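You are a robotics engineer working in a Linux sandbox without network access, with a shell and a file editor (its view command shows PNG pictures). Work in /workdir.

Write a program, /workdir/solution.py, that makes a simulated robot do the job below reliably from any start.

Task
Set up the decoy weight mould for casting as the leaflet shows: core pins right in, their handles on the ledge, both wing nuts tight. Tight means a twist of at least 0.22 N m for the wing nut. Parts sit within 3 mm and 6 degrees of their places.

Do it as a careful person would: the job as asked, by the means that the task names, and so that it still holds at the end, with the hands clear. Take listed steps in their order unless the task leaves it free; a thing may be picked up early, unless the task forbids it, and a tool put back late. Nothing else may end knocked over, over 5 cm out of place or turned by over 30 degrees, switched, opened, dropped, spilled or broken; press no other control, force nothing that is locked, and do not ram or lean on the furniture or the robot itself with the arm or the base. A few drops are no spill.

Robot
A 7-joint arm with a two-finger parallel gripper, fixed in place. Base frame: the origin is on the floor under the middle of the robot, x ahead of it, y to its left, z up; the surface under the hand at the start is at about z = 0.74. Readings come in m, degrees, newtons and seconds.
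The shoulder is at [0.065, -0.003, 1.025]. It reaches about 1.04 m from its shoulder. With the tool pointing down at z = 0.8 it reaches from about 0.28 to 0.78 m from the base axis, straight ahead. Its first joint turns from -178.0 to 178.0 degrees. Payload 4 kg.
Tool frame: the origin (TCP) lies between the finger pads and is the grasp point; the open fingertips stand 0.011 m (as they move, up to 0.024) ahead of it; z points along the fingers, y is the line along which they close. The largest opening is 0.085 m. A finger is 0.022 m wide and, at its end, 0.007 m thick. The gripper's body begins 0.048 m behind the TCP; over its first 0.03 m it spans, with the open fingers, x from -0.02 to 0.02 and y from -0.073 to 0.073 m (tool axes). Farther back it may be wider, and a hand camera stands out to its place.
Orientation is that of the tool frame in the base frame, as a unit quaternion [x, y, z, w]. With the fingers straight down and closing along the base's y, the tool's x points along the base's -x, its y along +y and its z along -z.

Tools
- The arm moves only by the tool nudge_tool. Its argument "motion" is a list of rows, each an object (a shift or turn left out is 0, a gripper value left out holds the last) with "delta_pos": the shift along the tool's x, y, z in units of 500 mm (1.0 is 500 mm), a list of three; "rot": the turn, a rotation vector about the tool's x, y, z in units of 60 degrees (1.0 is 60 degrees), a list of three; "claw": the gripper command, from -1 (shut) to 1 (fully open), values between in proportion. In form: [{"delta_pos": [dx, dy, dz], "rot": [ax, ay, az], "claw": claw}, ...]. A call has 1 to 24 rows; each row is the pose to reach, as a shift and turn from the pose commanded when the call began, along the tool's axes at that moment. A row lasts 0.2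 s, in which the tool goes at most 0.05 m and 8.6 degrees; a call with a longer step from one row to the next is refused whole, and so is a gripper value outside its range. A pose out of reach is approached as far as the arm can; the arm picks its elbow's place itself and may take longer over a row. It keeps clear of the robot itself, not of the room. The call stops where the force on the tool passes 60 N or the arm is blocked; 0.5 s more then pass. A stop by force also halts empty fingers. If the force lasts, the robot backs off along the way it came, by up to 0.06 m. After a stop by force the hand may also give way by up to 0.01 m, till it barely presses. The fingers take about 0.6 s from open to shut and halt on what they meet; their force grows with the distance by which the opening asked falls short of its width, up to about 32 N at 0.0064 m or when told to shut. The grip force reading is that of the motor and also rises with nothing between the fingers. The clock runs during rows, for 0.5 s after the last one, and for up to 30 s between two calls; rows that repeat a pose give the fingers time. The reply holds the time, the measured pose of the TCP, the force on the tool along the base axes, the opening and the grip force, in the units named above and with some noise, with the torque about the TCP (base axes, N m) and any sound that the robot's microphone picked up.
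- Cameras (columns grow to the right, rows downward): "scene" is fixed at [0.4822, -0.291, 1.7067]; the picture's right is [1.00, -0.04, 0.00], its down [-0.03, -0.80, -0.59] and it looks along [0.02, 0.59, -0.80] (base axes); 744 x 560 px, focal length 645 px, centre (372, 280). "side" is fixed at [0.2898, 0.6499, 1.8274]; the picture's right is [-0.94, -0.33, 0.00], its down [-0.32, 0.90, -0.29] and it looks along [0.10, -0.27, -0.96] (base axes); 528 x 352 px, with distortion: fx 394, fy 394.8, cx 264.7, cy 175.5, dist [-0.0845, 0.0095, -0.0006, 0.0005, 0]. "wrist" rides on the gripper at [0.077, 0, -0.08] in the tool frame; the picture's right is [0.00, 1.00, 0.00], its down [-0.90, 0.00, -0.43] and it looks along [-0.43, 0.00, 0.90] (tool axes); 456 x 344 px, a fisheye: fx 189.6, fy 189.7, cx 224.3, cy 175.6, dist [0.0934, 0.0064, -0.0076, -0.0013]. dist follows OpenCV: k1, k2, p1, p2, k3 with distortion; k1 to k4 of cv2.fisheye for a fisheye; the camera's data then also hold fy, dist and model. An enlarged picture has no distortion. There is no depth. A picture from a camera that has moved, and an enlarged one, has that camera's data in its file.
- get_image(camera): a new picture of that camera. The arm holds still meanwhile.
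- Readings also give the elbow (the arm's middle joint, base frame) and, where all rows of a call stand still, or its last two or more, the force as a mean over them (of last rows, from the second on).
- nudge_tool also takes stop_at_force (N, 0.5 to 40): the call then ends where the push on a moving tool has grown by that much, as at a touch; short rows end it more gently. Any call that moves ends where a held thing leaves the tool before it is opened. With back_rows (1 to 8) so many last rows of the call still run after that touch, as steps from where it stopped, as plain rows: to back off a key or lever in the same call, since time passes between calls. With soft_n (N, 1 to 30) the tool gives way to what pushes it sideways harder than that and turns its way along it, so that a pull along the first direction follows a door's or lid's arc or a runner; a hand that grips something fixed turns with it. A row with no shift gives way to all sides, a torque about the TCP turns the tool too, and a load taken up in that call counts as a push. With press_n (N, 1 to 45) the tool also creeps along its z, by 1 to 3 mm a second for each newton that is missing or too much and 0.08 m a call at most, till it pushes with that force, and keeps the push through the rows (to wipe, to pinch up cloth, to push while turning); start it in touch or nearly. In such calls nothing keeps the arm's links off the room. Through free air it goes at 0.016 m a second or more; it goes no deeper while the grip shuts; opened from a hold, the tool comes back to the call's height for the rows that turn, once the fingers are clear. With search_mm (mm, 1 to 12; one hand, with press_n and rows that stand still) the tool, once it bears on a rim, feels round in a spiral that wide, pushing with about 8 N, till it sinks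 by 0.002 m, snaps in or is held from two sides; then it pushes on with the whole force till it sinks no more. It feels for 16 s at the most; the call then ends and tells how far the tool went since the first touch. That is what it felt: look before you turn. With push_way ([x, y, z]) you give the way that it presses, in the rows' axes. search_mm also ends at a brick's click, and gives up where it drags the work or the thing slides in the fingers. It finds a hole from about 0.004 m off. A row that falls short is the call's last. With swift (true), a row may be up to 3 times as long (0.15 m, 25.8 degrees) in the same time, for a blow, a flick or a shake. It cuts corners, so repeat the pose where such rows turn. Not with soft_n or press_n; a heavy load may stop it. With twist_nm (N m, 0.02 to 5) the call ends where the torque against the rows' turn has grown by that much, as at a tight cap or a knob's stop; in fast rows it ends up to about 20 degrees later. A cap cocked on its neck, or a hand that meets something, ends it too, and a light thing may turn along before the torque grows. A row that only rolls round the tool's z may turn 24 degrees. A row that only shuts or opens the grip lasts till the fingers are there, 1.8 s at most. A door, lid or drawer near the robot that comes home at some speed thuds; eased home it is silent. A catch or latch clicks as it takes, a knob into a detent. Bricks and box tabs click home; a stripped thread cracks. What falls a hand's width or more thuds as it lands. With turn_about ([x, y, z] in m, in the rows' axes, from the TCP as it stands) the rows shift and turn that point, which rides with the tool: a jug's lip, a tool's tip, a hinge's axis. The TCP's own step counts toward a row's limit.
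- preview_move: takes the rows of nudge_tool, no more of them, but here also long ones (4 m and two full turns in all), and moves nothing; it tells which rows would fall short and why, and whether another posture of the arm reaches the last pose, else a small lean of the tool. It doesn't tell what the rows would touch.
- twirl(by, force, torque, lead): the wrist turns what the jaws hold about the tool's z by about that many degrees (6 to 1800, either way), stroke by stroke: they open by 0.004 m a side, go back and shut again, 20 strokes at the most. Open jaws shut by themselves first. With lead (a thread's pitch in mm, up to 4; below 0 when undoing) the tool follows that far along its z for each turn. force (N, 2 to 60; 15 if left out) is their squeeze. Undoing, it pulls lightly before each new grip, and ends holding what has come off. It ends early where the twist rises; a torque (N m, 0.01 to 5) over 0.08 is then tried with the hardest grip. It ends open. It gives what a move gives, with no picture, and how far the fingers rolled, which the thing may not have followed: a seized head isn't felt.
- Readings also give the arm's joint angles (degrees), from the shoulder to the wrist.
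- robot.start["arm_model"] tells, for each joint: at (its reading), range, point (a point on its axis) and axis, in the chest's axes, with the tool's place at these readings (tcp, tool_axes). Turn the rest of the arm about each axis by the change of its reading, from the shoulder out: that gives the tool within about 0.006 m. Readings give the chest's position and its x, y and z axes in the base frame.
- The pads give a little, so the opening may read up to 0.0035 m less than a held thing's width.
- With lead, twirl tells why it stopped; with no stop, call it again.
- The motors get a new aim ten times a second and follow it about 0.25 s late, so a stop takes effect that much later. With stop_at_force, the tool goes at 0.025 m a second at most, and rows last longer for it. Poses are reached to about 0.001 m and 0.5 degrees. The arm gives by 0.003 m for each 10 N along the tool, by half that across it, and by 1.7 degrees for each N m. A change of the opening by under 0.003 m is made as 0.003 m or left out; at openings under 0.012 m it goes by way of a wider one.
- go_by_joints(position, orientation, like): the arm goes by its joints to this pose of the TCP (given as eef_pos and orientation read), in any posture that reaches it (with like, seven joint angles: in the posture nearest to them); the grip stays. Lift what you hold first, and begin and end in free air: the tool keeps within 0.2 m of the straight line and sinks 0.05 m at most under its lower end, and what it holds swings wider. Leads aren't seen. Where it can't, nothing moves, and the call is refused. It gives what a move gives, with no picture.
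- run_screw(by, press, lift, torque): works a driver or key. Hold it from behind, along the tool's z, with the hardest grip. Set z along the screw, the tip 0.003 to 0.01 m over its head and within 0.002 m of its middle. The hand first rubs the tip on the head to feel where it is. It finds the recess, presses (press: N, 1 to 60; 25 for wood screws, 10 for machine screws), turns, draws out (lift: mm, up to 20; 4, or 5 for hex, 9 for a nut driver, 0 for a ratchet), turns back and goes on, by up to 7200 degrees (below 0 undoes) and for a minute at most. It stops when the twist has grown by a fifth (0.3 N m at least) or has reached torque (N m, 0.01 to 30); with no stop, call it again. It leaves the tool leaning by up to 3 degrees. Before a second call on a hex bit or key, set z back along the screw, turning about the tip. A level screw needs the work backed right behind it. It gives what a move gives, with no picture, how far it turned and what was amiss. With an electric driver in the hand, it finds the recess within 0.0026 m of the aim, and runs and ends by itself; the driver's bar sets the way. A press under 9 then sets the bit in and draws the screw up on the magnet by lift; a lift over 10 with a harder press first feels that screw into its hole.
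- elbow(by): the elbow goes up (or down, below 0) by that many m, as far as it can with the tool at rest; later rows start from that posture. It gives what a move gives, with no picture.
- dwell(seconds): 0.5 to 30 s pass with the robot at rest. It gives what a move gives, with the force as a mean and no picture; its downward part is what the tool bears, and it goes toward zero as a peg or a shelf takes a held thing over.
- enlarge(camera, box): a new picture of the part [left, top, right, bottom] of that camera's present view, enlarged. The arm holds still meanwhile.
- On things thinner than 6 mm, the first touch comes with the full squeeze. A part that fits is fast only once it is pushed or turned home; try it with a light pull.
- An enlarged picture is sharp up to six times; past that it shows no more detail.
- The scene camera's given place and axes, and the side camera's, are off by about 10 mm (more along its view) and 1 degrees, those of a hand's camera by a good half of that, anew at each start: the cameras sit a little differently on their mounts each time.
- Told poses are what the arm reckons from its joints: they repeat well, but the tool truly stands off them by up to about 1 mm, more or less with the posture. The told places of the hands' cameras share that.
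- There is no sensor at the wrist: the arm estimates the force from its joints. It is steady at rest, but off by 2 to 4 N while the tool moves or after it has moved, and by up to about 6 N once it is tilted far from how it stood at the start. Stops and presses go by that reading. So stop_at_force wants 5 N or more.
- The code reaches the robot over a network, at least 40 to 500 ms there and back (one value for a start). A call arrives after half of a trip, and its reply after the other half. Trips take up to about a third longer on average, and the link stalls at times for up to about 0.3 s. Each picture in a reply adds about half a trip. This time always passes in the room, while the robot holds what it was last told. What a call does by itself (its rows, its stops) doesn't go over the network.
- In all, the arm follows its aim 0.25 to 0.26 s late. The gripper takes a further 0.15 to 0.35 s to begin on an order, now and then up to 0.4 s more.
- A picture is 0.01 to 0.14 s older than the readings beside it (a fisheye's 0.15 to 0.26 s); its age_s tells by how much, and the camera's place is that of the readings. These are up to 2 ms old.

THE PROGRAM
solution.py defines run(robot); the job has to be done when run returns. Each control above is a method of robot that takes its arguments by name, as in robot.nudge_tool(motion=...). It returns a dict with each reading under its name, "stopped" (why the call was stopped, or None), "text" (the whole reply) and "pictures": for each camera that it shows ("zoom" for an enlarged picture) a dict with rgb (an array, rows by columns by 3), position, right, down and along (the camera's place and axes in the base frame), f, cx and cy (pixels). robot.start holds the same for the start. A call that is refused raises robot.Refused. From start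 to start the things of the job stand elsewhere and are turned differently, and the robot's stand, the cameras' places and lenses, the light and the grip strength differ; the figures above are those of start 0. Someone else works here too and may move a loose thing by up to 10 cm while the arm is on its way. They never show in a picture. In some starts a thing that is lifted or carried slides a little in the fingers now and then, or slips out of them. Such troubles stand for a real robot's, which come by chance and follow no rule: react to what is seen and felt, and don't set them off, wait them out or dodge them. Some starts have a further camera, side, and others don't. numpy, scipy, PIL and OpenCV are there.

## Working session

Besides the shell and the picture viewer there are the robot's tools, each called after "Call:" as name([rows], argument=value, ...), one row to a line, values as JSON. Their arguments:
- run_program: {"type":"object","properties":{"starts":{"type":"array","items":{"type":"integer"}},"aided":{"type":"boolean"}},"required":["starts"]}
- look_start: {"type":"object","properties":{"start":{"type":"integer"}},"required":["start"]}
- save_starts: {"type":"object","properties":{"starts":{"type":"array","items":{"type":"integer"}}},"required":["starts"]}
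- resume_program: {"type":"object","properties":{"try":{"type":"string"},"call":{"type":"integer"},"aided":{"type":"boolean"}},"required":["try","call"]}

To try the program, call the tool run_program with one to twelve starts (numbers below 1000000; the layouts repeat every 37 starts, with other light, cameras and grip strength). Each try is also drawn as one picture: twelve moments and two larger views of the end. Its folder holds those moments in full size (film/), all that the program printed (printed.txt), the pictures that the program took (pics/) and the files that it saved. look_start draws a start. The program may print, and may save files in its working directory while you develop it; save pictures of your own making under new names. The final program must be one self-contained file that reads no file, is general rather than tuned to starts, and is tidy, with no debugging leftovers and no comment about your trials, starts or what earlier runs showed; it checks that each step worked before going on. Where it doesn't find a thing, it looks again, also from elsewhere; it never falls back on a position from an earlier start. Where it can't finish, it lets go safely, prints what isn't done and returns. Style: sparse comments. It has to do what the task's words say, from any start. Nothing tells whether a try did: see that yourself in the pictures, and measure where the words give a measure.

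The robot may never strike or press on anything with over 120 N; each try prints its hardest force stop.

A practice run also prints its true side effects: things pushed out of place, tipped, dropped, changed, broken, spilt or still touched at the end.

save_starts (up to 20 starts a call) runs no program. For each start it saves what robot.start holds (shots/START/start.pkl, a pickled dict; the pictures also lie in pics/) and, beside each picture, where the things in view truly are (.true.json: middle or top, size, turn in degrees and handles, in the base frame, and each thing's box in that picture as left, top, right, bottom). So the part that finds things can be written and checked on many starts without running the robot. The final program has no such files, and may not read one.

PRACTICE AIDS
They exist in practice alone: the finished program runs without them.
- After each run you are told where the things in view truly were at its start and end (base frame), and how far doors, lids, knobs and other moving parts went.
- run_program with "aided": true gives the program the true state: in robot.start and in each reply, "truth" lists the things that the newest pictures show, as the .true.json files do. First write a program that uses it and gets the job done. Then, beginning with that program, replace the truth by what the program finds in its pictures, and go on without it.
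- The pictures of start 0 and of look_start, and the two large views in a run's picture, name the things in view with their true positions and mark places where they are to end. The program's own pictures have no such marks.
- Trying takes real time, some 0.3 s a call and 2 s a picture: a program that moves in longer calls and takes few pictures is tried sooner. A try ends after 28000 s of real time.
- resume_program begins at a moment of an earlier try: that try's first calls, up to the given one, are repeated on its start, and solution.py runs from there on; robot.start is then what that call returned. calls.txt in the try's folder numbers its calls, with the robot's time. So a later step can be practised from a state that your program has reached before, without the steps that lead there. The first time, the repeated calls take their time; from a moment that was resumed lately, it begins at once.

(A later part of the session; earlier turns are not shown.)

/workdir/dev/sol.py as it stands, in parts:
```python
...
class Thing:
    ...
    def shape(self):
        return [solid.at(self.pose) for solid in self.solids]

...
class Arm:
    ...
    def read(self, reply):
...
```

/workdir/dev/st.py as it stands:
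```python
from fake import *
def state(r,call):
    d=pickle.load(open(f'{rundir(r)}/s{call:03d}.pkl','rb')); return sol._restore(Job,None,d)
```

Call:
run_program(starts=[610,623,636,649,662,675,688,701,702,714], aided=false)

```text
start 610: the program ran to its end; ended at 915 s after 519 calls; force stops 0; side effects: none; picture: runs/063_start610/film.png
truly, at the start (base frame, m): guide pin middle [0.507, 0.211, 0.76], turned -75.0 degrees; guide pin middle [0.412, -0.11, 0.756], turned 116.0 degrees; core pin middle [0.392, 0.337, 0.748], turned 46.0 degrees; pouring cup middle [0.388, 0.221, 0.755], turned -153.0 degrees; core pin middle [0.411, 0.153, 0.748], turned -90.0 degrees; pouring cup middle [0.562, 0.331, 0.755], turned 53.0 degrees; core pin middle [0.399, 0.107, 0.748], turned -86.0 degrees; pouring cup middle [0.578, -0.18, 0.755], turned -47.0 degrees; core pin middle [0.313, -0.038, 0.748], turned 173.0 degrees; pouring cup middle [0.318, 0.273, 0.755], turned -4.0 degrees; mould top middle [0.611, -0.463, 0.751], turned 79.0 degrees; brass collar middle [0.51, -0.428, 0.744], turned 48.0 degrees; brass collar middle [0.413, -0.331, 0.744], turned 32.0 degrees; wing nut middle [0.333, -0.257, 0.75], turned 66.0 degrees; wing nut middle [0.39, -0.438, 0.75], turned -102.0 degrees; pin block middle [0.541, 0.168, 0.746], turned -75.0 degrees
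truly, at the end (base frame, m): guide pin middle [0.516, -0.2, 0.766], turned -126.0 degrees; core pin middle [0.512, -0.178, 0.766], turned -90.0 degrees; pouring cup middle [0.53, -0.113, 0.794], turned 101.0 degrees; core pin middle [0.512, -0.146, 0.766], turned -91.0 degrees; pouring cup middle [0.53, -0.178, 0.794], turned -53.0 degrees; core pin middle [0.513, -0.114, 0.766], turned -91.0 degrees; pouring cup middle [0.53, -0.081, 0.794], turned -63.0 degrees; core pin middle [0.513, -0.082, 0.766], turned -91.0 degrees; pouring cup middle [0.53, -0.146, 0.794], turned -125.0 degrees; mould top middle [0.53, -0.13, 0.777], turned 90.0 degrees; brass collar middle [0.53, -0.222, 0.792], turned 63.0 degrees; brass collar middle [0.531, -0.038, 0.792], turned 75.0 degrees; wing nut middle [0.53, -0.038, 0.806], turned -119.0 degrees; wing nut middle [0.53, -0.222, 0.806], turned 70.0 degrees; decoy weight mould leaflet middle [0.771, -0.019, 0.873], turned -81.0 degrees; pin block middle [0.541, 0.168, 0.746], turned -75.0 degrees
The mould is set up.

start 623: the program ran to its end; ended at 945 s after 475 calls; force stops 0; side effects: none; picture: runs/063_start623/film.png
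truly, at the start (base frame, m): guide pin middle [0.302, 0.586, 0.76], turned -45.0 degrees; guide pin middle [0.373, 0.515, 0.76], turned -45.0 degrees; core pin middle [0.117, 0.606, 0.748], turned 116.0 degrees; pouring cup middle [0.274, 0.675, 0.755], turned 17.0 degrees; core pin middle [0.267, 0.501, 0.748], turned -55.0 degrees; pouring cup middle [0.185, 0.671, 0.755], turned 48.0 degrees; core pin middle [0.26, 0.418, 0.748], turned -60.0 degrees; pouring cup middle [0.458, 0.572, 0.755], turned 118.0 degrees; core pin middle [0.331, 0.366, 0.748], turned -36.0 degrees; pouring cup middle [0.395, 0.268, 0.755], turned 66.0 degrees; mould top middle [0.789, 0.193, 0.751], turned -49.0 degrees; brass collar middle [0.549, 0.448, 0.744], turned 109.0 degrees; brass collar middle [0.701, 0.13, 0.744], turned 34.0 degrees; wing nut middle [0.458, 0.234, 0.75], turned -152.0 degrees; wing nut middle [0.649, -0.006, 0.75], turned -7.0 degrees; pin block middle [0.353, 0.566, 0.746], turned -45.0 degrees
truly, at the end (base frame, m): guide pin middle [0.577, 0.294, 0.766], turned -90.0 degrees; core pin middle [0.559, 0.308, 0.766], turned -45.0 degrees; pouring cup middle [0.549, 0.343, 0.794], turned -96.0 degrees; core pin middle [0.536, 0.331, 0.766], turned -46.0 degrees; pouring cup middle [0.572, 0.32, 0.794], turned -51.0 degrees; core pin middle [0.514, 0.353, 0.766], turned -46.0 degrees; pouring cup middle [0.526, 0.366, 0.794], turned 73.0 degrees; core pin middle [0.491, 0.376, 0.766], turned -46.0 degrees; pouring cup middle [0.504, 0.388, 0.794], turned 36.0 degrees; mould top middle [0.538, 0.354, 0.777], turned -45.0 degrees; brass collar middle [0.472, 0.42, 0.792], turned 109.0 degrees; brass collar middle [0.603, 0.289, 0.792], turned 48.0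 degrees; wing nut middle [0.472, 0.419, 0.806], turned -59.0 degrees; wing nut middle [0.602, 0.289, 0.806], turned 107.0 degrees; decoy weight mould leaflet middle [0.672, 0.582, 0.873], turned -38.0 degrees; pin block middle [0.353, 0.566, 0.746], turned -45.0 degrees
The mould is set up.

start 636: the program ran to its end; ended at 952 s after 505 calls; force stops 0; side effects: none; picture: runs/063_start636/film.png
truly, at the start (base frame, m): guide pin middle [0.4, 0.569, 0.76], turned -58.0 degrees; guide pin middle [0.391, 0.231, 0.756], turned 35.0 degrees; core pin middle [0.145, 0.473, 0.748], turned 101.0 degrees; pouring cup middle [0.739, 0.264, 0.755], turned -36.0 degrees; core pin middle [0.248, 0.442, 0.748], turned 174.0 degrees; pouring cup middle [0.598, 0.458, 0.755], turned 61.0 degrees; core pin middle [0.438, 0.344, 0.748], turned -34.0 degrees; pouring cup middle [0.091, 0.415, 0.755], turned 11.0 degrees; core pin middle [0.395, 0.392, 0.748], turned -17.0 degrees; pouring cup middle [0.457, 0.213, 0.755], turned 47.0 degrees; mould top middle [0.818, 0.099, 0.751], turned -78.0 degrees; brass collar middle [0.646, -0.123, 0.744], turned -96.0 degrees; brass collar middle [0.689, 0.289, 0.744], turned 40.0 degrees; wing nut middle [0.554, -0.012, 0.75], turned 136.0 degrees; wing nut middle [0.704, -0.03, 0.75], turned 65.0 degrees; pin block middle [0.445, 0.538, 0.746], turned -58.0 degrees
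truly, at the end (base frame, m): guide pin middle [0.612, 0.188, 0.766], turned -103.0 degrees; core pin middle [0.595, 0.202, 0.766], turned -45.0 degrees; pouring cup middle [0.562, 0.259, 0.794], turned -81.0 degrees; core pin middle [0.572, 0.225, 0.766], turned -45.0 degrees; pouring cup middle [0.584, 0.237, 0.794], turned 37.0 degrees; core pin middle [0.526, 0.27, 0.766], turned -46.0 degrees; pouring cup middle [0.607, 0.214, 0.794], turned -108.0 degrees; core pin middle [0.549, 0.247, 0.766], turned -46.0 degrees; pouring cup middle [0.539, 0.282, 0.794], turned 38.0 degrees; mould top middle [0.573, 0.248, 0.777], turned -45.0 degrees; brass collar middle [0.638, 0.183, 0.792], turned -65.0 degrees; brass collar middle [0.509, 0.313, 0.792], turned 40.0 degrees; wing nut middle [0.508, 0.313, 0.806], turned -50.0 degrees; wing nut middle [0.638, 0.183, 0.806], turned 86.0 degrees; decoy weight mould leaflet middle [0.812, 0.432, 0.873], turned -46.0 degrees; pin block middle [0.445, 0.538, 0.746], turned -58.0 degrees
The mould is set up.

start 649: the program ran to its end; ended at 1069 s after 555 calls; force stops 0; side effects: none; picture: runs/063_start649/film.png
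truly, at the start (base frame, m): guide pin middle [0.384, 0.545, 0.76], turned -62.0 degrees; guide pin middle [0.427, 0.402, 0.756], turned 170.0 degrees; core pin middle [0.202, 0.443, 0.748], turned -8.0 degrees; pouring cup middle [0.312, 0.371, 0.755], turned 59.0 degrees; core pin middle [0.236, 0.333, 0.748], turned 136.0 degrees; pouring cup middle [0.379, 0.39, 0.755], turned 145.0 degrees; core pin middle [0.282, 0.261, 0.748], turned 89.0 degrees; pouring cup middle [0.291, 0.419, 0.755], turned 47.0 degrees; core pin middle [0.385, 0.197, 0.748], turned -45.0 degrees; pouring cup middle [0.354, 0.342, 0.755], turned -98.0 degrees; mould top middle [0.809, 0.064, 0.751], turned 103.0 degrees; brass collar middle [0.64, 0.0, 0.744], turned 42.0 degrees; brass collar middle [0.714, -0.078, 0.744], turned 68.0 degrees; wing nut middle [0.513, 0.076, 0.75], turned 26.0 degrees; wing nut middle [0.572, -0.023, 0.75], turned 0.0 degrees
truly, at the end (base frame, m): guide pin middle [0.612, 0.189, 0.766], turned -106.0 degrees; guide pin middle [0.533, 0.307, 0.766], turned 155.0 degrees; core pin middle [0.595, 0.202, 0.766], turned -44.0 degrees; pouring cup middle [0.584, 0.237, 0.794], turned -53.0 degrees; core pin middle [0.571, 0.225, 0.766], turned -45.0 degrees; pouring cup middle [0.539, 0.282, 0.794], turned 132.0 degrees; core pin middle [0.549, 0.247, 0.766], turned -45.0 degrees; pouring cup middle [0.607, 0.215, 0.794], turned -66.0 degrees; core pin middle [0.526, 0.269, 0.766], turned -45.0 degrees; pouring cup middle [0.561, 0.26, 0.794], turned -142.0 degrees; mould top middle [0.573, 0.249, 0.777], turned 135.0 degrees; brass collar middle [0.507, 0.313, 0.792], turned 72.0 degrees; brass collar middle [0.638, 0.183, 0.792], turned 88.0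 degrees; wing nut middle [0.508, 0.313, 0.806], turned 119.0 degrees; wing nut middle [0.638, 0.183, 0.806], turned 71.0 degrees; decoy weight mould leaflet middle [0.826, 0.371, 0.873], turned -50.0 degrees
The mould is set up.

start 662: the program ran to its end; ended at 954 s after 473 calls; force stops 0; side effects: none; picture: runs/063_start662/film.png
truly, at the start (base frame, m): guide pin middle [0.584, 0.129, 0.76], turned -81.0 degrees; guide pin middle [0.599, 0.031, 0.76], turned -81.0 degrees; core pin middle [0.338, 0.17, 0.748], turned -53.0 degrees; pouring cup middle [0.366, -0.233, 0.755], turned -153.0 degrees; core pin middle [0.444, 0.123, 0.748], turned -123.0 degrees; pouring cup middle [0.414, -0.164, 0.755], turned -105.0 degrees; core pin middle [0.477, 0.038, 0.748], turned -97.0 degrees; pouring cup middle [0.611, -0.087, 0.755], turned 51.0 degrees; core pin middle [0.448, -0.075, 0.748], turned -71.0 degrees; pouring cup middle [0.611, -0.158, 0.755], turned 73.0 degrees; mould top middle [0.663, -0.525, 0.751], turned 160.0 degrees; brass collar middle [0.597, -0.403, 0.744], turned -3.0 degrees; brass collar middle [0.632, -0.292, 0.744], turned 170.0 degrees; wing nut middle [0.405, -0.489, 0.75], turned 16.0 degrees; wing nut middle [0.31, -0.598, 0.75], turned 128.0 degrees
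truly, at the end (base frame, m): guide pin middle [0.516, -0.3, 0.766], turned -125.0 degrees; core pin middle [0.513, -0.278, 0.766], turned -90.0 degrees; pouring cup middle [0.531, -0.246, 0.794], turned 162.0 degrees; core pin middle [0.513, -0.246, 0.766], turned -90.0 degrees; pouring cup middle [0.531, -0.214, 0.794], turned -145.0 degrees; core pin middle [0.513, -0.214, 0.766], turned -90.0 degrees; pouring cup middle [0.53, -0.278, 0.794], turned -8.0 degrees; core pin middle [0.513, -0.182, 0.766], turned -91.0 degrees; pouring cup middle [0.531, -0.183, 0.794], turned 73.0 degrees; mould top middle [0.53, -0.23, 0.777], turned 90.0 degrees; brass collar middle [0.531, -0.323, 0.792], turned -3.0 degrees; brass collar middle [0.531, -0.138, 0.792], turned -175.0 degrees; wing nut middle [0.53, -0.138, 0.806], turned 61.0 degrees; wing nut middle [0.53, -0.322, 0.806], turned -125.0 degrees; decoy weight mould leaflet middle [0.82, -0.131, 0.873], turned -91.0 degrees; pin block middle [0.613, 0.083, 0.746], turned -81.0 degrees
The mould is set up.

start 675: the program ran to its end; ended at 902 s after 499 calls; force stops 0; side effects: none; picture: runs/063_start675/film.png
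truly, at the start (base frame, m): guide pin middle [0.509, 0.533, 0.76], turned -60.0 degrees; guide pin middle [0.559, 0.446, 0.76], turned -60.0 degrees; core pin middle [0.252, 0.419, 0.748], turned -160.0 degrees; pouring cup middle [0.453, 0.207, 0.755], turned 112.0 degrees; core pin middle [0.354, 0.394, 0.748], turned -73.0 degrees; pouring cup middle [0.306, 0.568, 0.755], turned 30.0 degrees; core pin middle [0.413, 0.364, 0.748], turned -41.0 degrees; pouring cup middle [0.78, 0.292, 0.755], turned -141.0 degrees; core pin middle [0.455, 0.287, 0.748], turned -28.0 degrees; pouring cup middle [0.582, 0.19, 0.755], turned 79.0 degrees; mould top middle [0.97, 0.034, 0.751], turned -171.0 degrees; brass collar middle [0.829, 0.313, 0.744], turned -13.0 degrees; brass collar middle [0.616, 0.063, 0.744], turned -103.0 degrees; wing nut middle [0.704, -0.011, 0.75], turned 144.0 degrees; wing nut middle [0.714, 0.047, 0.75], turned -32.0 degrees
truly, at the end (base frame, m): guide pin middle [0.718, 0.224, 0.766], turned -90.0 degrees; core pin middle [0.7, 0.237, 0.766], turned -45.0 degrees; pouring cup middle [0.689, 0.271, 0.794], turned 51.0 degrees; core pin middle [0.677, 0.26, 0.766], turned -46.0 degrees; pouring cup middle [0.712, 0.249, 0.794], turned -52.0 degrees; core pin middle [0.654, 0.282, 0.766], turned -46.0 degrees; pouring cup middle [0.644, 0.317, 0.794], turned -155.0 degrees; core pin middle [0.632, 0.305, 0.766], turned -46.0 degrees; pouring cup middle [0.667, 0.294, 0.794], turned 37.0 degrees; mould top middle [0.678, 0.283, 0.777], turned 135.0 degrees; brass collar middle [0.614, 0.348, 0.792], turned 2.0 degrees; brass collar middle [0.743, 0.219, 0.792], turned -89.0 degrees; wing nut middle [0.614, 0.348, 0.806], turned -64.0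 degrees; wing nut middle [0.744, 0.218, 0.806], turned 97.0 degrees; pin block middle [0.553, 0.5, 0.746], turned -60.0 degrees; decoy weight mould leaflet middle [0.933, 0.434, 0.873], turned -43.0 degrees
The mould is set up.

start 688: the program ran to its end; ended at 985 s after 475 calls; force stops 0; side effects: none; picture: runs/063_start688/film.png
truly, at the start (base frame, m): guide pin middle [0.47, 0.487, 0.76], turned -48.0 degrees; guide pin middle [0.537, 0.412, 0.76], turned -48.0 degrees; core pin middle [0.241, 0.573, 0.748], turned 9.0 degrees; pouring cup middle [0.135, 0.451, 0.755], turned 65.0 degrees; core pin middle [0.277, 0.445, 0.748], turned -9.0 degrees; pouring cup middle [0.653, 0.331, 0.755], turned 7.0 degrees; core pin middle [0.357, 0.404, 0.748], turned -30.0 degrees; pouring cup middle [0.415, 0.227, 0.755], turned -109.0 degrees; core pin middle [0.315, 0.259, 0.748], turned -78.0 degrees; pouring cup middle [0.392, 0.173, 0.755], turned 84.0 degrees; mould top middle [0.872, -0.019, 0.751], turned 117.0 degrees; brass collar middle [0.772, -0.123, 0.744], turned 167.0 degrees; brass collar middle [0.73, -0.076, 0.744], turned 60.0 degrees; wing nut middle [0.707, 0.037, 0.75], turned -3.0 degrees; wing nut middle [0.661, -0.003, 0.75], turned 119.0 degrees; pin block middle [0.52, 0.464, 0.746], turned -48.0 degrees
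truly, at the end (base frame, m): guide pin middle [0.613, 0.188, 0.766], turned -78.0 degrees; core pin middle [0.594, 0.202, 0.766], turned -45.0 degrees; pouring cup middle [0.606, 0.214, 0.794], turned -41.0 degrees; core pin middle [0.571, 0.225, 0.766], turned -45.0 degrees; pouring cup middle [0.538, 0.282, 0.794], turned -7.0 degrees; core pin middle [0.526, 0.269, 0.766], turned -45.0 degrees; pouring cup middle [0.561, 0.259, 0.794], turned -169.0 degrees; core pin middle [0.548, 0.246, 0.766], turned -45.0 degrees; pouring cup middle [0.584, 0.236, 0.794], turned 25.0 degrees; mould top middle [0.572, 0.247, 0.777], turned 135.0 degrees; brass collar middle [0.638, 0.183, 0.792], turned -163.0 degrees; brass collar middle [0.508, 0.313, 0.792], turned 89.0 degrees; wing nut middle [0.508, 0.313, 0.806], turned 120.0 degrees; wing nut middle [0.638, 0.183, 0.806], turned -36.0 degrees; pin block middle [0.52, 0.464, 0.746], turned -48.0 degrees; decoy weight mould leaflet middle [0.743, 0.476, 0.873], turned -44.0 degrees
The mould is set up.

start 701: the program ran to its end; ended at 1101 s after 600 calls; force stops 0; side effects: none; picture: runs/063_start701/film.png
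truly, at the start (base frame, m): guide pin middle [0.311, 0.714, 0.756], turned 144.0 degrees; guide pin middle [0.405, 0.521, 0.76], turned -25.0 degrees; core pin middle [0.16, 0.572, 0.748], turned 78.0 degrees; pouring cup middle [0.316, 0.503, 0.751], turned 136.0 degrees; core pin middle [0.218, 0.501, 0.748], turned -67.0 degrees; pouring cup middle [0.367, 0.271, 0.755], turned 10.0 degrees; core pin middle [0.224, 0.397, 0.748], turned -72.0 degrees; pouring cup middle [0.204, 0.697, 0.755], turned 145.0 degrees; core pin middle [0.311, 0.403, 0.748], turned -52.0 degrees; pouring cup middle [0.402, 0.687, 0.755], turned -15.0 degrees; mould top middle [0.787, 0.223, 0.751], turned -140.0 degrees; brass collar middle [0.701, 0.317, 0.744], turned 101.0 degrees; brass collar middle [0.377, 0.338, 0.744], turned -5.0 degrees; wing nut middle [0.55, 0.133, 0.75], turned -152.0 degrees; wing nut middle [0.399, 0.19, 0.75], turned 150.0 degrees; pin block middle [0.369, 0.562, 0.746], turned -25.0 degrees
truly, at the end (base frame, m): guide pin middle [0.577, 0.295, 0.766], turned 93.0 degrees; guide pin middle [0.498, 0.413, 0.766], turned -55.0 degrees; core pin middle [0.559, 0.308, 0.766], turned -45.0 degrees; pouring cup middle [0.572, 0.321, 0.794], turned 172.0 degrees; core pin middle [0.536, 0.33, 0.766], turned -45.0 degrees; pouring cup middle [0.503, 0.389, 0.794], turned -19.0 degrees; core pin middle [0.513, 0.353, 0.766], turned -45.0 degrees; pouring cup middle [0.548, 0.344, 0.794], turned 39.0 degrees; core pin middle [0.49, 0.375, 0.766], turned -45.0 degrees; pouring cup middle [0.526, 0.366, 0.794], turned -96.0 degrees; mould top middle [0.537, 0.355, 0.777], turned 135.0 degrees; brass collar middle [0.602, 0.29, 0.792], turned 101.0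 degrees; brass collar middle [0.472, 0.42, 0.792], turned -4.0 degrees; wing nut middle [0.602, 0.289, 0.806], turned -69.0 degrees; wing nut middle [0.472, 0.419, 0.806], turned -45.0 degrees; decoy weight mould leaflet middle [0.687, 0.535, 0.873], turned -43.0 degrees
The mould is set up.

start 702: the program ran to its end; ended at 970 s after 487 calls; force stops 0; side effects: none; picture: runs/063_start702/film.png
truly, at the start (base frame, m): guide pin middle [0.198, 0.576, 0.756], turned -146.0 degrees; guide pin middle [0.339, 0.534, 0.76], turned -55.0 degrees; core pin middle [0.158, 0.517, 0.748], turned -51.0 degrees; pouring cup middle [0.429, 0.449, 0.755], turned -47.0 degrees; core pin middle [0.238, 0.473, 0.748], turned -29.0 degrees; pouring cup middle [0.109, 0.531, 0.755], turned -29.0 degrees; core pin middle [0.296, 0.378, 0.748], turned -20.0 degrees; pouring cup middle [0.204, 0.665, 0.755], turned 47.0 degrees; core pin middle [0.408, 0.331, 0.748], turned -137.0 degrees; pouring cup middle [0.407, 0.264, 0.755], turned 78.0 degrees; mould top middle [0.889, 0.193, 0.751], turned -27.0 degrees; brass collar middle [0.556, 0.066, 0.744], turned 160.0 degrees; brass collar middle [0.593, 0.015, 0.744], turned 94.0 degrees; wing nut middle [0.456, 0.2, 0.75], turned -46.0 degrees; wing nut middle [0.71, 0.11, 0.75], turned 0.0 degrees; pin block middle [0.329, 0.588, 0.746], turned -55.0 degrees
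truly, at the end (base frame, m): guide pin middle [0.577, 0.294, 0.766], turned 170.0 degrees; core pin middle [0.559, 0.307, 0.766], turned -45.0 degrees; pouring cup middle [0.504, 0.387, 0.794], turned -17.0 degrees; core pin middle [0.536, 0.33, 0.766], turned -46.0 degrees; pouring cup middle [0.572, 0.32, 0.794], turned -143.0 degrees; core pin middle [0.513, 0.352, 0.766], turned -46.0 degrees; pouring cup middle [0.55, 0.343, 0.794], turned -89.0 degrees; core pin middle [0.491, 0.376, 0.766], turned -46.0 degrees; pouring cup middle [0.527, 0.365, 0.794], turned 19.0 degrees; mould top middle [0.538, 0.354, 0.777], turned -45.0 degrees; brass collar middle [0.473, 0.419, 0.792], turned -170.0 degrees; brass collar middle [0.602, 0.289, 0.792], turned 125.0 degrees; wing nut middle [0.472, 0.419, 0.806], turned 104.0 degrees; wing nut middle [0.602, 0.288, 0.806], turned 109.0 degrees; decoy weight mould leaflet middle [0.684, 0.512, 0.873], turned -40.0 degrees; pin block middle [0.329, 0.588, 0.746], turned -55.0 degrees
The mould is set up.

start 714: the program ran to its end; ended at 1032 s after 514 calls; force stops 0; side effects: none; picture: runs/063_start714/film.png
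truly, at the start (base frame, m): guide pin middle [0.31, 0.604, 0.756], turned -177.0 degrees; guide pin middle [0.452, 0.472, 0.76], turned -69.0 degrees; core pin middle [0.118, 0.503, 0.748], turned 16.0 degrees; pouring cup middle [0.537, 0.463, 0.755], turned 110.0 degrees; core pin middle [0.328, 0.433, 0.748], turned -35.0 degrees; pouring cup middle [0.409, 0.332, 0.755], turned -104.0 degrees; core pin middle [0.328, 0.355, 0.748], turned -36.0 degrees; pouring cup middle [0.397, 0.115, 0.755], turned -152.0 degrees; core pin middle [0.345, 0.227, 0.748], turned 133.0 degrees; pouring cup middle [0.554, 0.379, 0.755], turned 145.0 degrees; mould top middle [0.848, -0.05, 0.751], turned 37.0 degrees; brass collar middle [0.664, 0.05, 0.744], turned -171.0 degrees; brass collar middle [0.563, 0.11, 0.744], turned -114.0 degrees; wing nut middle [0.689, -0.06, 0.75], turned -69.0 degrees; wing nut middle [0.656, -0.102, 0.75], turned 11.0 degrees
truly, at the end (base frame, m): guide pin middle [0.613, 0.188, 0.766], turned 138.0 degrees; guide pin middle [0.533, 0.307, 0.766], turned -85.0 degrees; core pin middle [0.594, 0.201, 0.766], turned -45.0 degrees; pouring cup middle [0.607, 0.214, 0.794], turned 37.0 degrees; core pin middle [0.571, 0.224, 0.766], turned -46.0 degrees; pouring cup middle [0.562, 0.259, 0.794], turned -180.0 degrees; core pin middle [0.549, 0.247, 0.766], turned -46.0 degrees; pouring cup middle [0.584, 0.236, 0.794], turned 164.0 degrees; core pin middle [0.526, 0.27, 0.766], turned -45.0 degrees; pouring cup middle [0.539, 0.282, 0.794], turned 145.0 degrees; mould top middle [0.573, 0.248, 0.777], turned -45.0 degrees; brass collar middle [0.639, 0.183, 0.792], turned -155.0 degrees; brass collar middle [0.507, 0.313, 0.792], turned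 -99.0 degrees; wing nut middle [0.508, 0.313, 0.806], turned 122.0 degrees; wing nut middle [0.638, 0.183, 0.806], turned 95.0 degrees; decoy weight mould leaflet middle [0.807, 0.371, 0.873], turned -36.0 degrees
The mould is set up.
```

```bash
cd /workdir; cmp solution.py /tmp/final_v4.py && echo same; ls runs/063_start702 runs/063_start702/film; head -5 runs/063_start702/calls.txt | cut -c1-400; grep -n "twirl" runs/063_start702/calls.txt | cut -c1-300
```

```text
same
runs/063_start702:
calls.txt
film
film.png
pics
printed.txt
solution.py

runs/063_start702/film:
00_0s.png
01_42s.png
02_84s.png
03_112s.png
04_161s.png
05_233s.png
06_325s.png
07_448s.png
08_614s.png
09_719s.png
10_840s.png
11_970s.png
1 6.6 s go_by_joints
2 6.8 s enlarge
3 11.3 s nudge_tool
4 11.5 s enlarge
5 15.3 s nudge_tool
```

View /workdir/runs/063_start702/film.png

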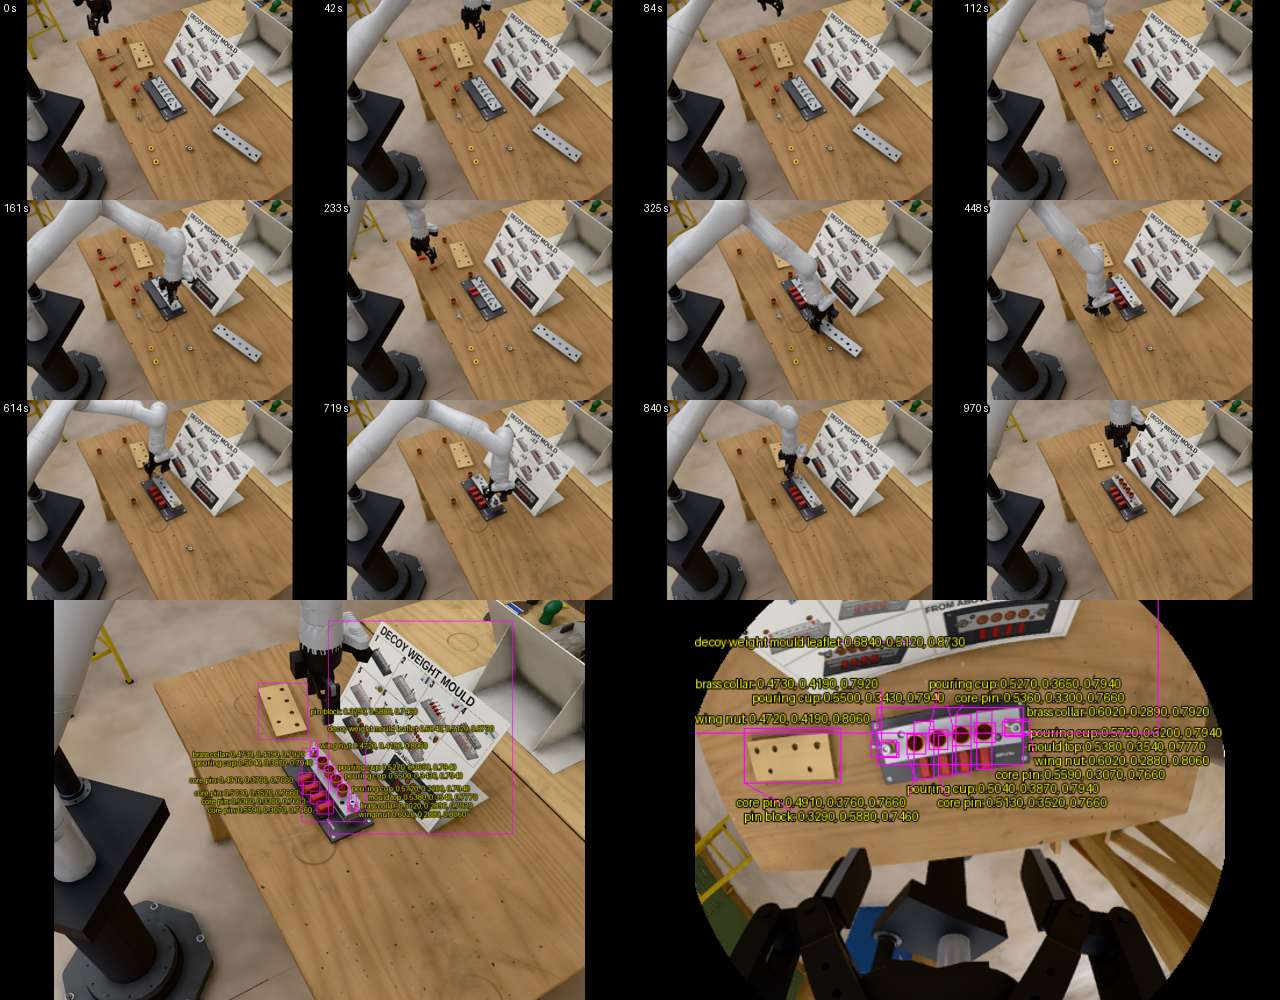

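```bash
cd /workdir; ls runs/063_start702/pics | wc -l; ls runs/063_start702/pics | tail -8; cat runs/063_start702/printed.txt | cut -c1-200; python3 - <<'E'
import numpy as np
D={
610:((0.53,-0.13,90),[(0.512,-0.178),(0.512,-0.146),(0.513,-0.114),(0.513,-0.082)],[(0.53,-0.113),(0.53,-0.178),(0.53,-0.081),(0.53,-0.146)],[(0.53,-0.222),(0.531,-0.038),(0.53,-0.038),(0.53,-0.222)]),
623:((0.538,0.354,-45),[(0.559,0.308),(0.536,0.331),(0.514,0.353),(0.491,0.376)],[(0.549,0.343),(0.572,0.32),(0.526,0.366),(0.504,0.388)],[(0.472,0.42),(0.603,0.289),(0.472,0.419),(0.602,0.289)]),
636:((0.573,0.248,-45),[(0.595,0.202),(0.572,0.225),(0.526,0.27),(0.549,0.247)],[(0.562,0.259),(0.584,0.237),(0.607,0.214),(0.539,0.282)],[(0.638,0.183),(0.509,0.313),(0.508,0.313),(0.638,0.183)]),
649:((0.573,0.249,-45),[(0.595,0.202),(0.571,0.225),(0.549,0.247),(0.526,0.269)],[(0.584,0.237),(0.539,0.282),(0.607,0.215),(0.561,0.26)],[(0.507,0.313),(0.638,0.183),(0.508,0.313),(0.638,0.183)]),
662:((0.53,-0.23,90),[(0.513,-0.278),(0.513,-0.246),(0.513,-0.214),(0.513,-0.182)],[(0.531,-0.246),(0.531,-0.214),(0.53,-0.278),(0.531,-0.183)],[(0.531,-0.323),(0.531,-0.138),(0.53,-0.138),(0.53,-0.322)]),
675:((0.678,0.283,-45),[(0.7,0.237),(0.677,0.26),(0.654,0.282),(0.632,0.305)],[(0.689,0.271),(0.712,0.249),(0.644,0.317),(0.667,0.294)],[(0.614,0.348),(0.743,0.219),(0.614,0.348),(0.744,0.218)]),
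688:((0.572,0.247,-45),[(0.594,0.202),(0.571,0.225),(0.526,0.269),(0.548,0.246)],[(0.606,0.214),(0.538,0.282),(0.561,0.259),(0.584,0.236)],[(0.638,0.183),(0.508,0.313),(0.508,0.313),(0.638,0.183)]),
701:((0.537,0.355,-45),[(0.559,0.308),(0.536,0.33),(0.513,0.353),(0.49,0.375)],[(0.572,0.321),(0.503,0.389),(0.548,0.344),(0.526,0.366)],[(0.602,0.29),(0.472,0.42),(0.602,0.289),(0.472,0.419)]),
702:((0.538,0.354,-45),[(0.559,0.307),(0.536,0.33),(0.513,0.352),(0.491,0.376)],[(0.504,0.387),(0.572,0.32),(0.55,0.343),(0.527,0.365)],[(0.473,0.419),(0.602,0.289),(0.472,0.419),(0.602,0.288)]),
714:((0.573,0.248,-45),[(0.594,0.201),(0.571,0.224),(0.549,0.247),(0.526,0.27)],[(0.607,0.214),(0.562,0.259),(0.584,0.236),(0.539,0.282)],[(0.639,0.183),(0.507,0.313),(0.508,0.313),(0.638,0.183)])}
for s,((x,y,a),cores,cups,nuts) in D.items():
    a=np.radians(-90 if a==90 else a); R=np.array([[np.cos(a),-np.sin(a)],[np.sin(a),np.cos(a)]])
    L=lambda P:(np.array(P)-[x,y])@R*1000
    c=L(cores);c=c[np.argsort(c[:,0])];u=L(cups);u=u[np.argsort(u[:,0])];n=L(nuts)
    cav=np.array([-48,-16,16,48])
    print(s,'core along err',np.abs(c[:,0]-cav).max().round(1),'core depth',c[:,1].round(1),'cup err',np.hypot(u[:,0]-cav,u[:,1]).max().round(1),'nut/collar err',np.hypot(np.abs(n[:,0])-92,n[:,1]).max().round(1))
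E
```

```text
254
537_zoom.json
537_zoom.png
538_zoom.json
538_zoom.png
539_zoom.json
539_zoom.png
540_zoom.json
540_zoom.png
The mould is set up.
610 core along err 0.0 core depth [-17. -17. -18. -18.] cup err 1.0 nut/collar err 1.0
623 core along err 1.2 core depth [-17.7 -17.7 -17.7 -17.7] cup err 1.0 nut/collar err 1.3
636 core along err 0.8 core depth [-17.7 -17.7 -17.  -17. ] cup err 0.4 nut/collar err 1.1
649 core along err 0.8 core depth [-19.1 -18.4 -18.4 -17.7] cup err 0.9 nut/collar err 1.4
662 core along err 0.0 core depth [-17. -17. -17. -17.] cup err 1.4 nut/collar err 1.4
675 core along err 0.4 core depth [-17.  -17.7 -17.  -17. ] cup err 0.8 nut/collar err 1.1
688 core along err 1.2 core depth [-17.  -17.7 -16.3 -16.3] cup err 1.1 nut/collar err 1.4
701 core along err 1.0 core depth [-19.1 -18.4 -18.4 -17.7] cup err 1.1 nut/collar err 1.1
702 core along err 0.8 core depth [-17.7 -19.1 -18.4 -18.4] cup err 0.9 nut/collar err 1.4
714 core along err 0.8 core depth [-17.7 -17.7 -18.4 -18.4] cup err 0.8 nut/collar err 0.9
```

```bash
cd /workdir; python3 - <<'E'
import glob,json,numpy as np,cv2,os,re
M={610:(0.53,-0.13,-90),623:(0.538,0.354,-45),636:(0.573,0.248,-45),649:(0.573,0.249,-45),662:(0.53,-0.23,-90),675:(0.678,0.283,-45),688:(0.572,0.247,-45),701:(0.537,0.355,-45),702:(0.538,0.354,-45),714:(0.573,0.248,-45)}
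for s in M:
    fs=sorted(glob.glob(f'runs/063_start{s}/pics/*.png'))
    print(s,len(fs),fs[-1] if fs else None)
f=sorted(glob.glob('runs/063_start702/pics/*.json'))
print(open(f[-1]).read()[:600] if f else 'no json')
E
cat dev/show.py
```

```text
610 144 runs/063_start610/pics/571_zoom.png
623 125 runs/063_start623/pics/528_zoom.png
636 133 runs/063_start636/pics/558_zoom.png
649 152 runs/063_start649/pics/611_zoom.png
662 126 runs/063_start662/pics/525_zoom.png
675 136 runs/063_start675/pics/551_zoom.png
688 127 runs/063_start688/pics/528_zoom.png
701 170 runs/063_start701/pics/654_zoom.png
702 127 runs/063_start702/pics/540_zoom.png
714 136 runs/063_start714/pics/568_zoom.png
{"position": [0.5732, 0.3779, 1.0098], "right": [0.5893, -0.8079, 0.0054], "down": [-0.7303, -0.5299, 0.4311], "along": [-0.3455, -0.258, -0.9023], "f": 1139.3, "cx": 13.7, "cy": 580.1, "age_s": 0.24}
from st import *
import os
r=sys.argv[1]; cols=int(sys.argv[2]); ids=[]
for a in sys.argv[3:]: ids+=list(range(int(a.split('-')[0]),int(a.split('-')[-1])+1))
ims=[]
for n in ids:
    v=loadv(r,n); f=rundir(r)+'/e%03d.pkl'%n
    if os.path.exists(f):
        E=pickle.load(open(f,'rb')); ims.append(dots(v,E[::len(E)//150+1]))
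    else: ims.append(v.rgb)
mont.mont(ims,'/workdir/m1.png',cols,min(400,1400//cols),labels=list(map(str,ids)))
```

```bash
cd /workdir; python3 - <<'E'
import glob,json,numpy as np,cv2
M={610:(0.53,-0.13,-90),623:(0.538,0.354,-45),636:(0.573,0.248,-45),649:(0.573,0.249,-45),662:(0.53,-0.23,-90),675:(0.678,0.283,-45),688:(0.572,0.247,-45),701:(0.537,0.355,-45),702:(0.538,0.354,-45),714:(0.573,0.248,-45)}
rows=[]
for s,(x,y,a) in M.items():
    a=np.radians(a); ex=np.array([np.cos(a),np.sin(a),0]); ey=np.array([-np.sin(a),np.cos(a),0])
    u,v=np.meshgrid(np.linspace(-.12,.12,600),np.linspace(.03,-.07,250))
    P=np.array([x,y,0.788])+u[...,None]*ex+v[...,None]*ey
    out=np.zeros((250,600,3),np.uint8); best=np.zeros((250,600))
    fs=sorted(glob.glob(f'runs/063_start{s}/pics/*_zoom.json'))[-6:]
    for f in fs:
        c=json.load(open(f)); im=cv2.imread(f[:-5]+'.png')
        q=P-np.array(c['position']); z=q@np.array(c['along'])
        X=(q@np.array(c['right'])/z*c['f']+c['cx']).astype(np.float32); Y=(q@np.array(c['down'])/z*c['f']+c['cy']).astype(np.float32)
        ok=(X>0)&(Y>0)&(X<im.shape[1]-1)&(Y<im.shape[0]-1)&(z>0)
        w=cv2.remap(im,X,Y,cv2.INTER_LINEAR)
        out[ok]=w[ok]
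    cv2.putText(out,str(s),(5,20),0,0.7,(0,255,255),2)
    rows.append(out)
cv2.imwrite('m_end063.png',np.vstack([np.hstack(rows[i:i+2]) for i in range(0,10,2)]))
E
```

```text
(no output)
```

View /workdir/m_end063.png

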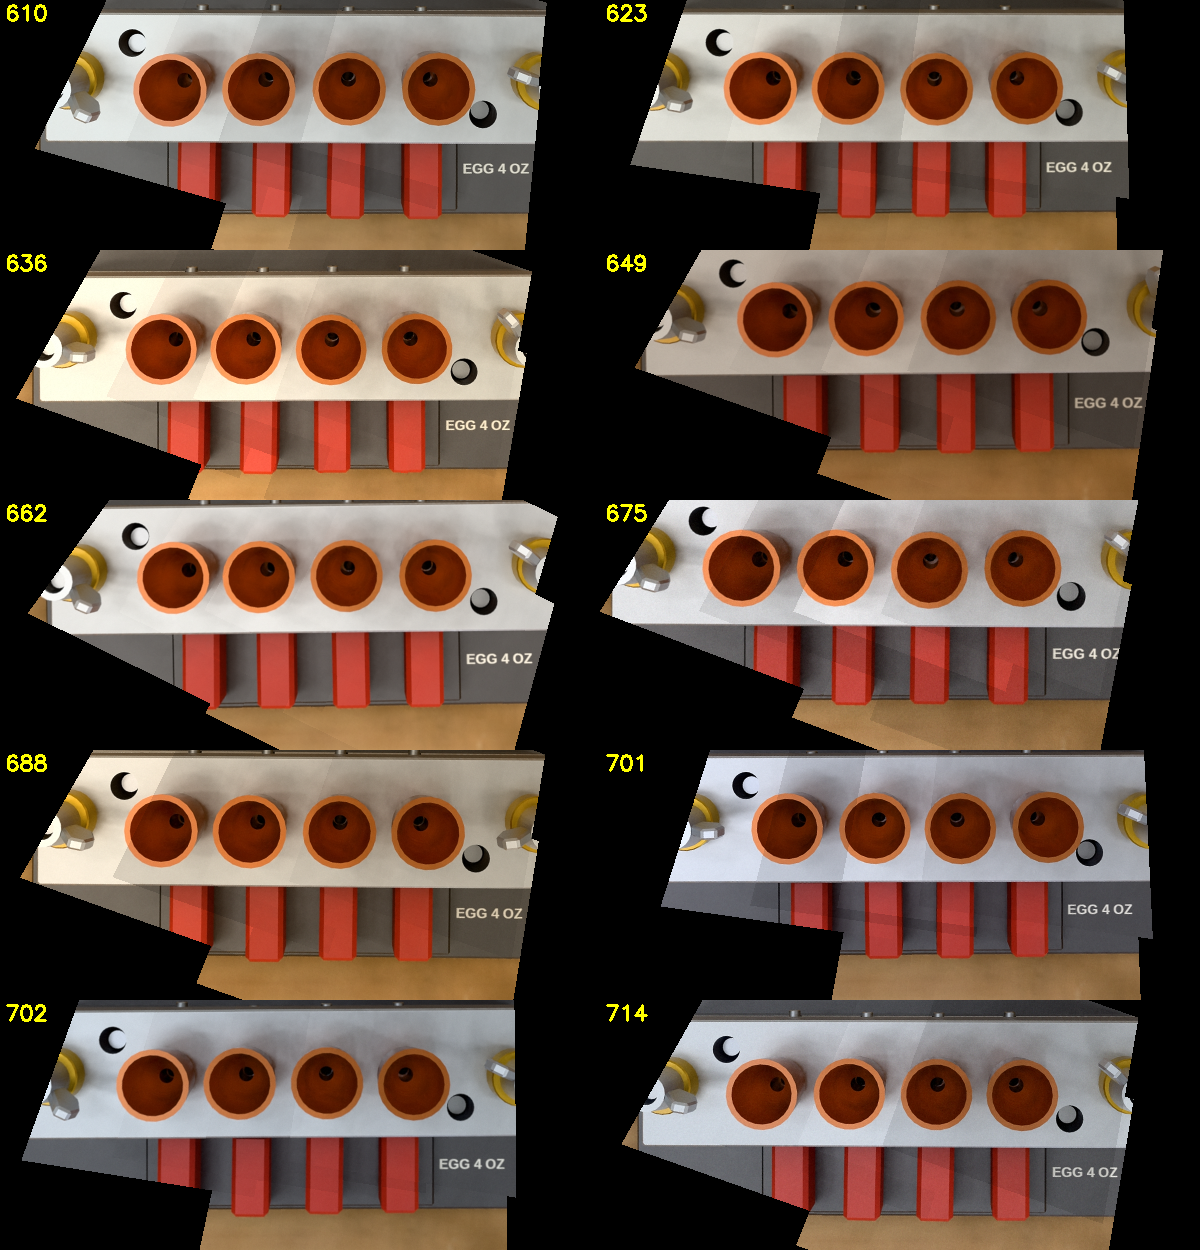

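```bash
cd /workdir; cat > dev/thumbs.py <<'E'
import glob,sys,cv2,numpy as np,os
s=sys.argv[1]
fs=sorted(glob.glob(f'/workdir/runs/063_start{s}/pics/*_zoom.png'))
W,H,C=112,86,14
ims=[]
for f in fs:
    im=cv2.resize(cv2.imread(f),(W,H),interpolation=cv2.INTER_AREA)
    cv2.putText(im,os.path.basename(f)[:3],(2,11),0,0.38,(0,255,0),1)
    ims.append(im)
ims+=[np.zeros((H,W,3),np.uint8)]*(-len(ims)%C)
cv2.imwrite(f'/workdir/th_{s}.png',np.vstack([np.hstack(ims[i:i+C]) for i in range(0,len(ims),C)]))
E
for s in 610 623 636 649 662 675 688 701 702 714; do python3 dev/thumbs.py $s; done; ls th_*
```

```text
th_610.png
th_623.png
th_636.png
th_649.png
th_662.png
th_675.png
th_688.png
th_701.png
th_702.png
th_714.png
```

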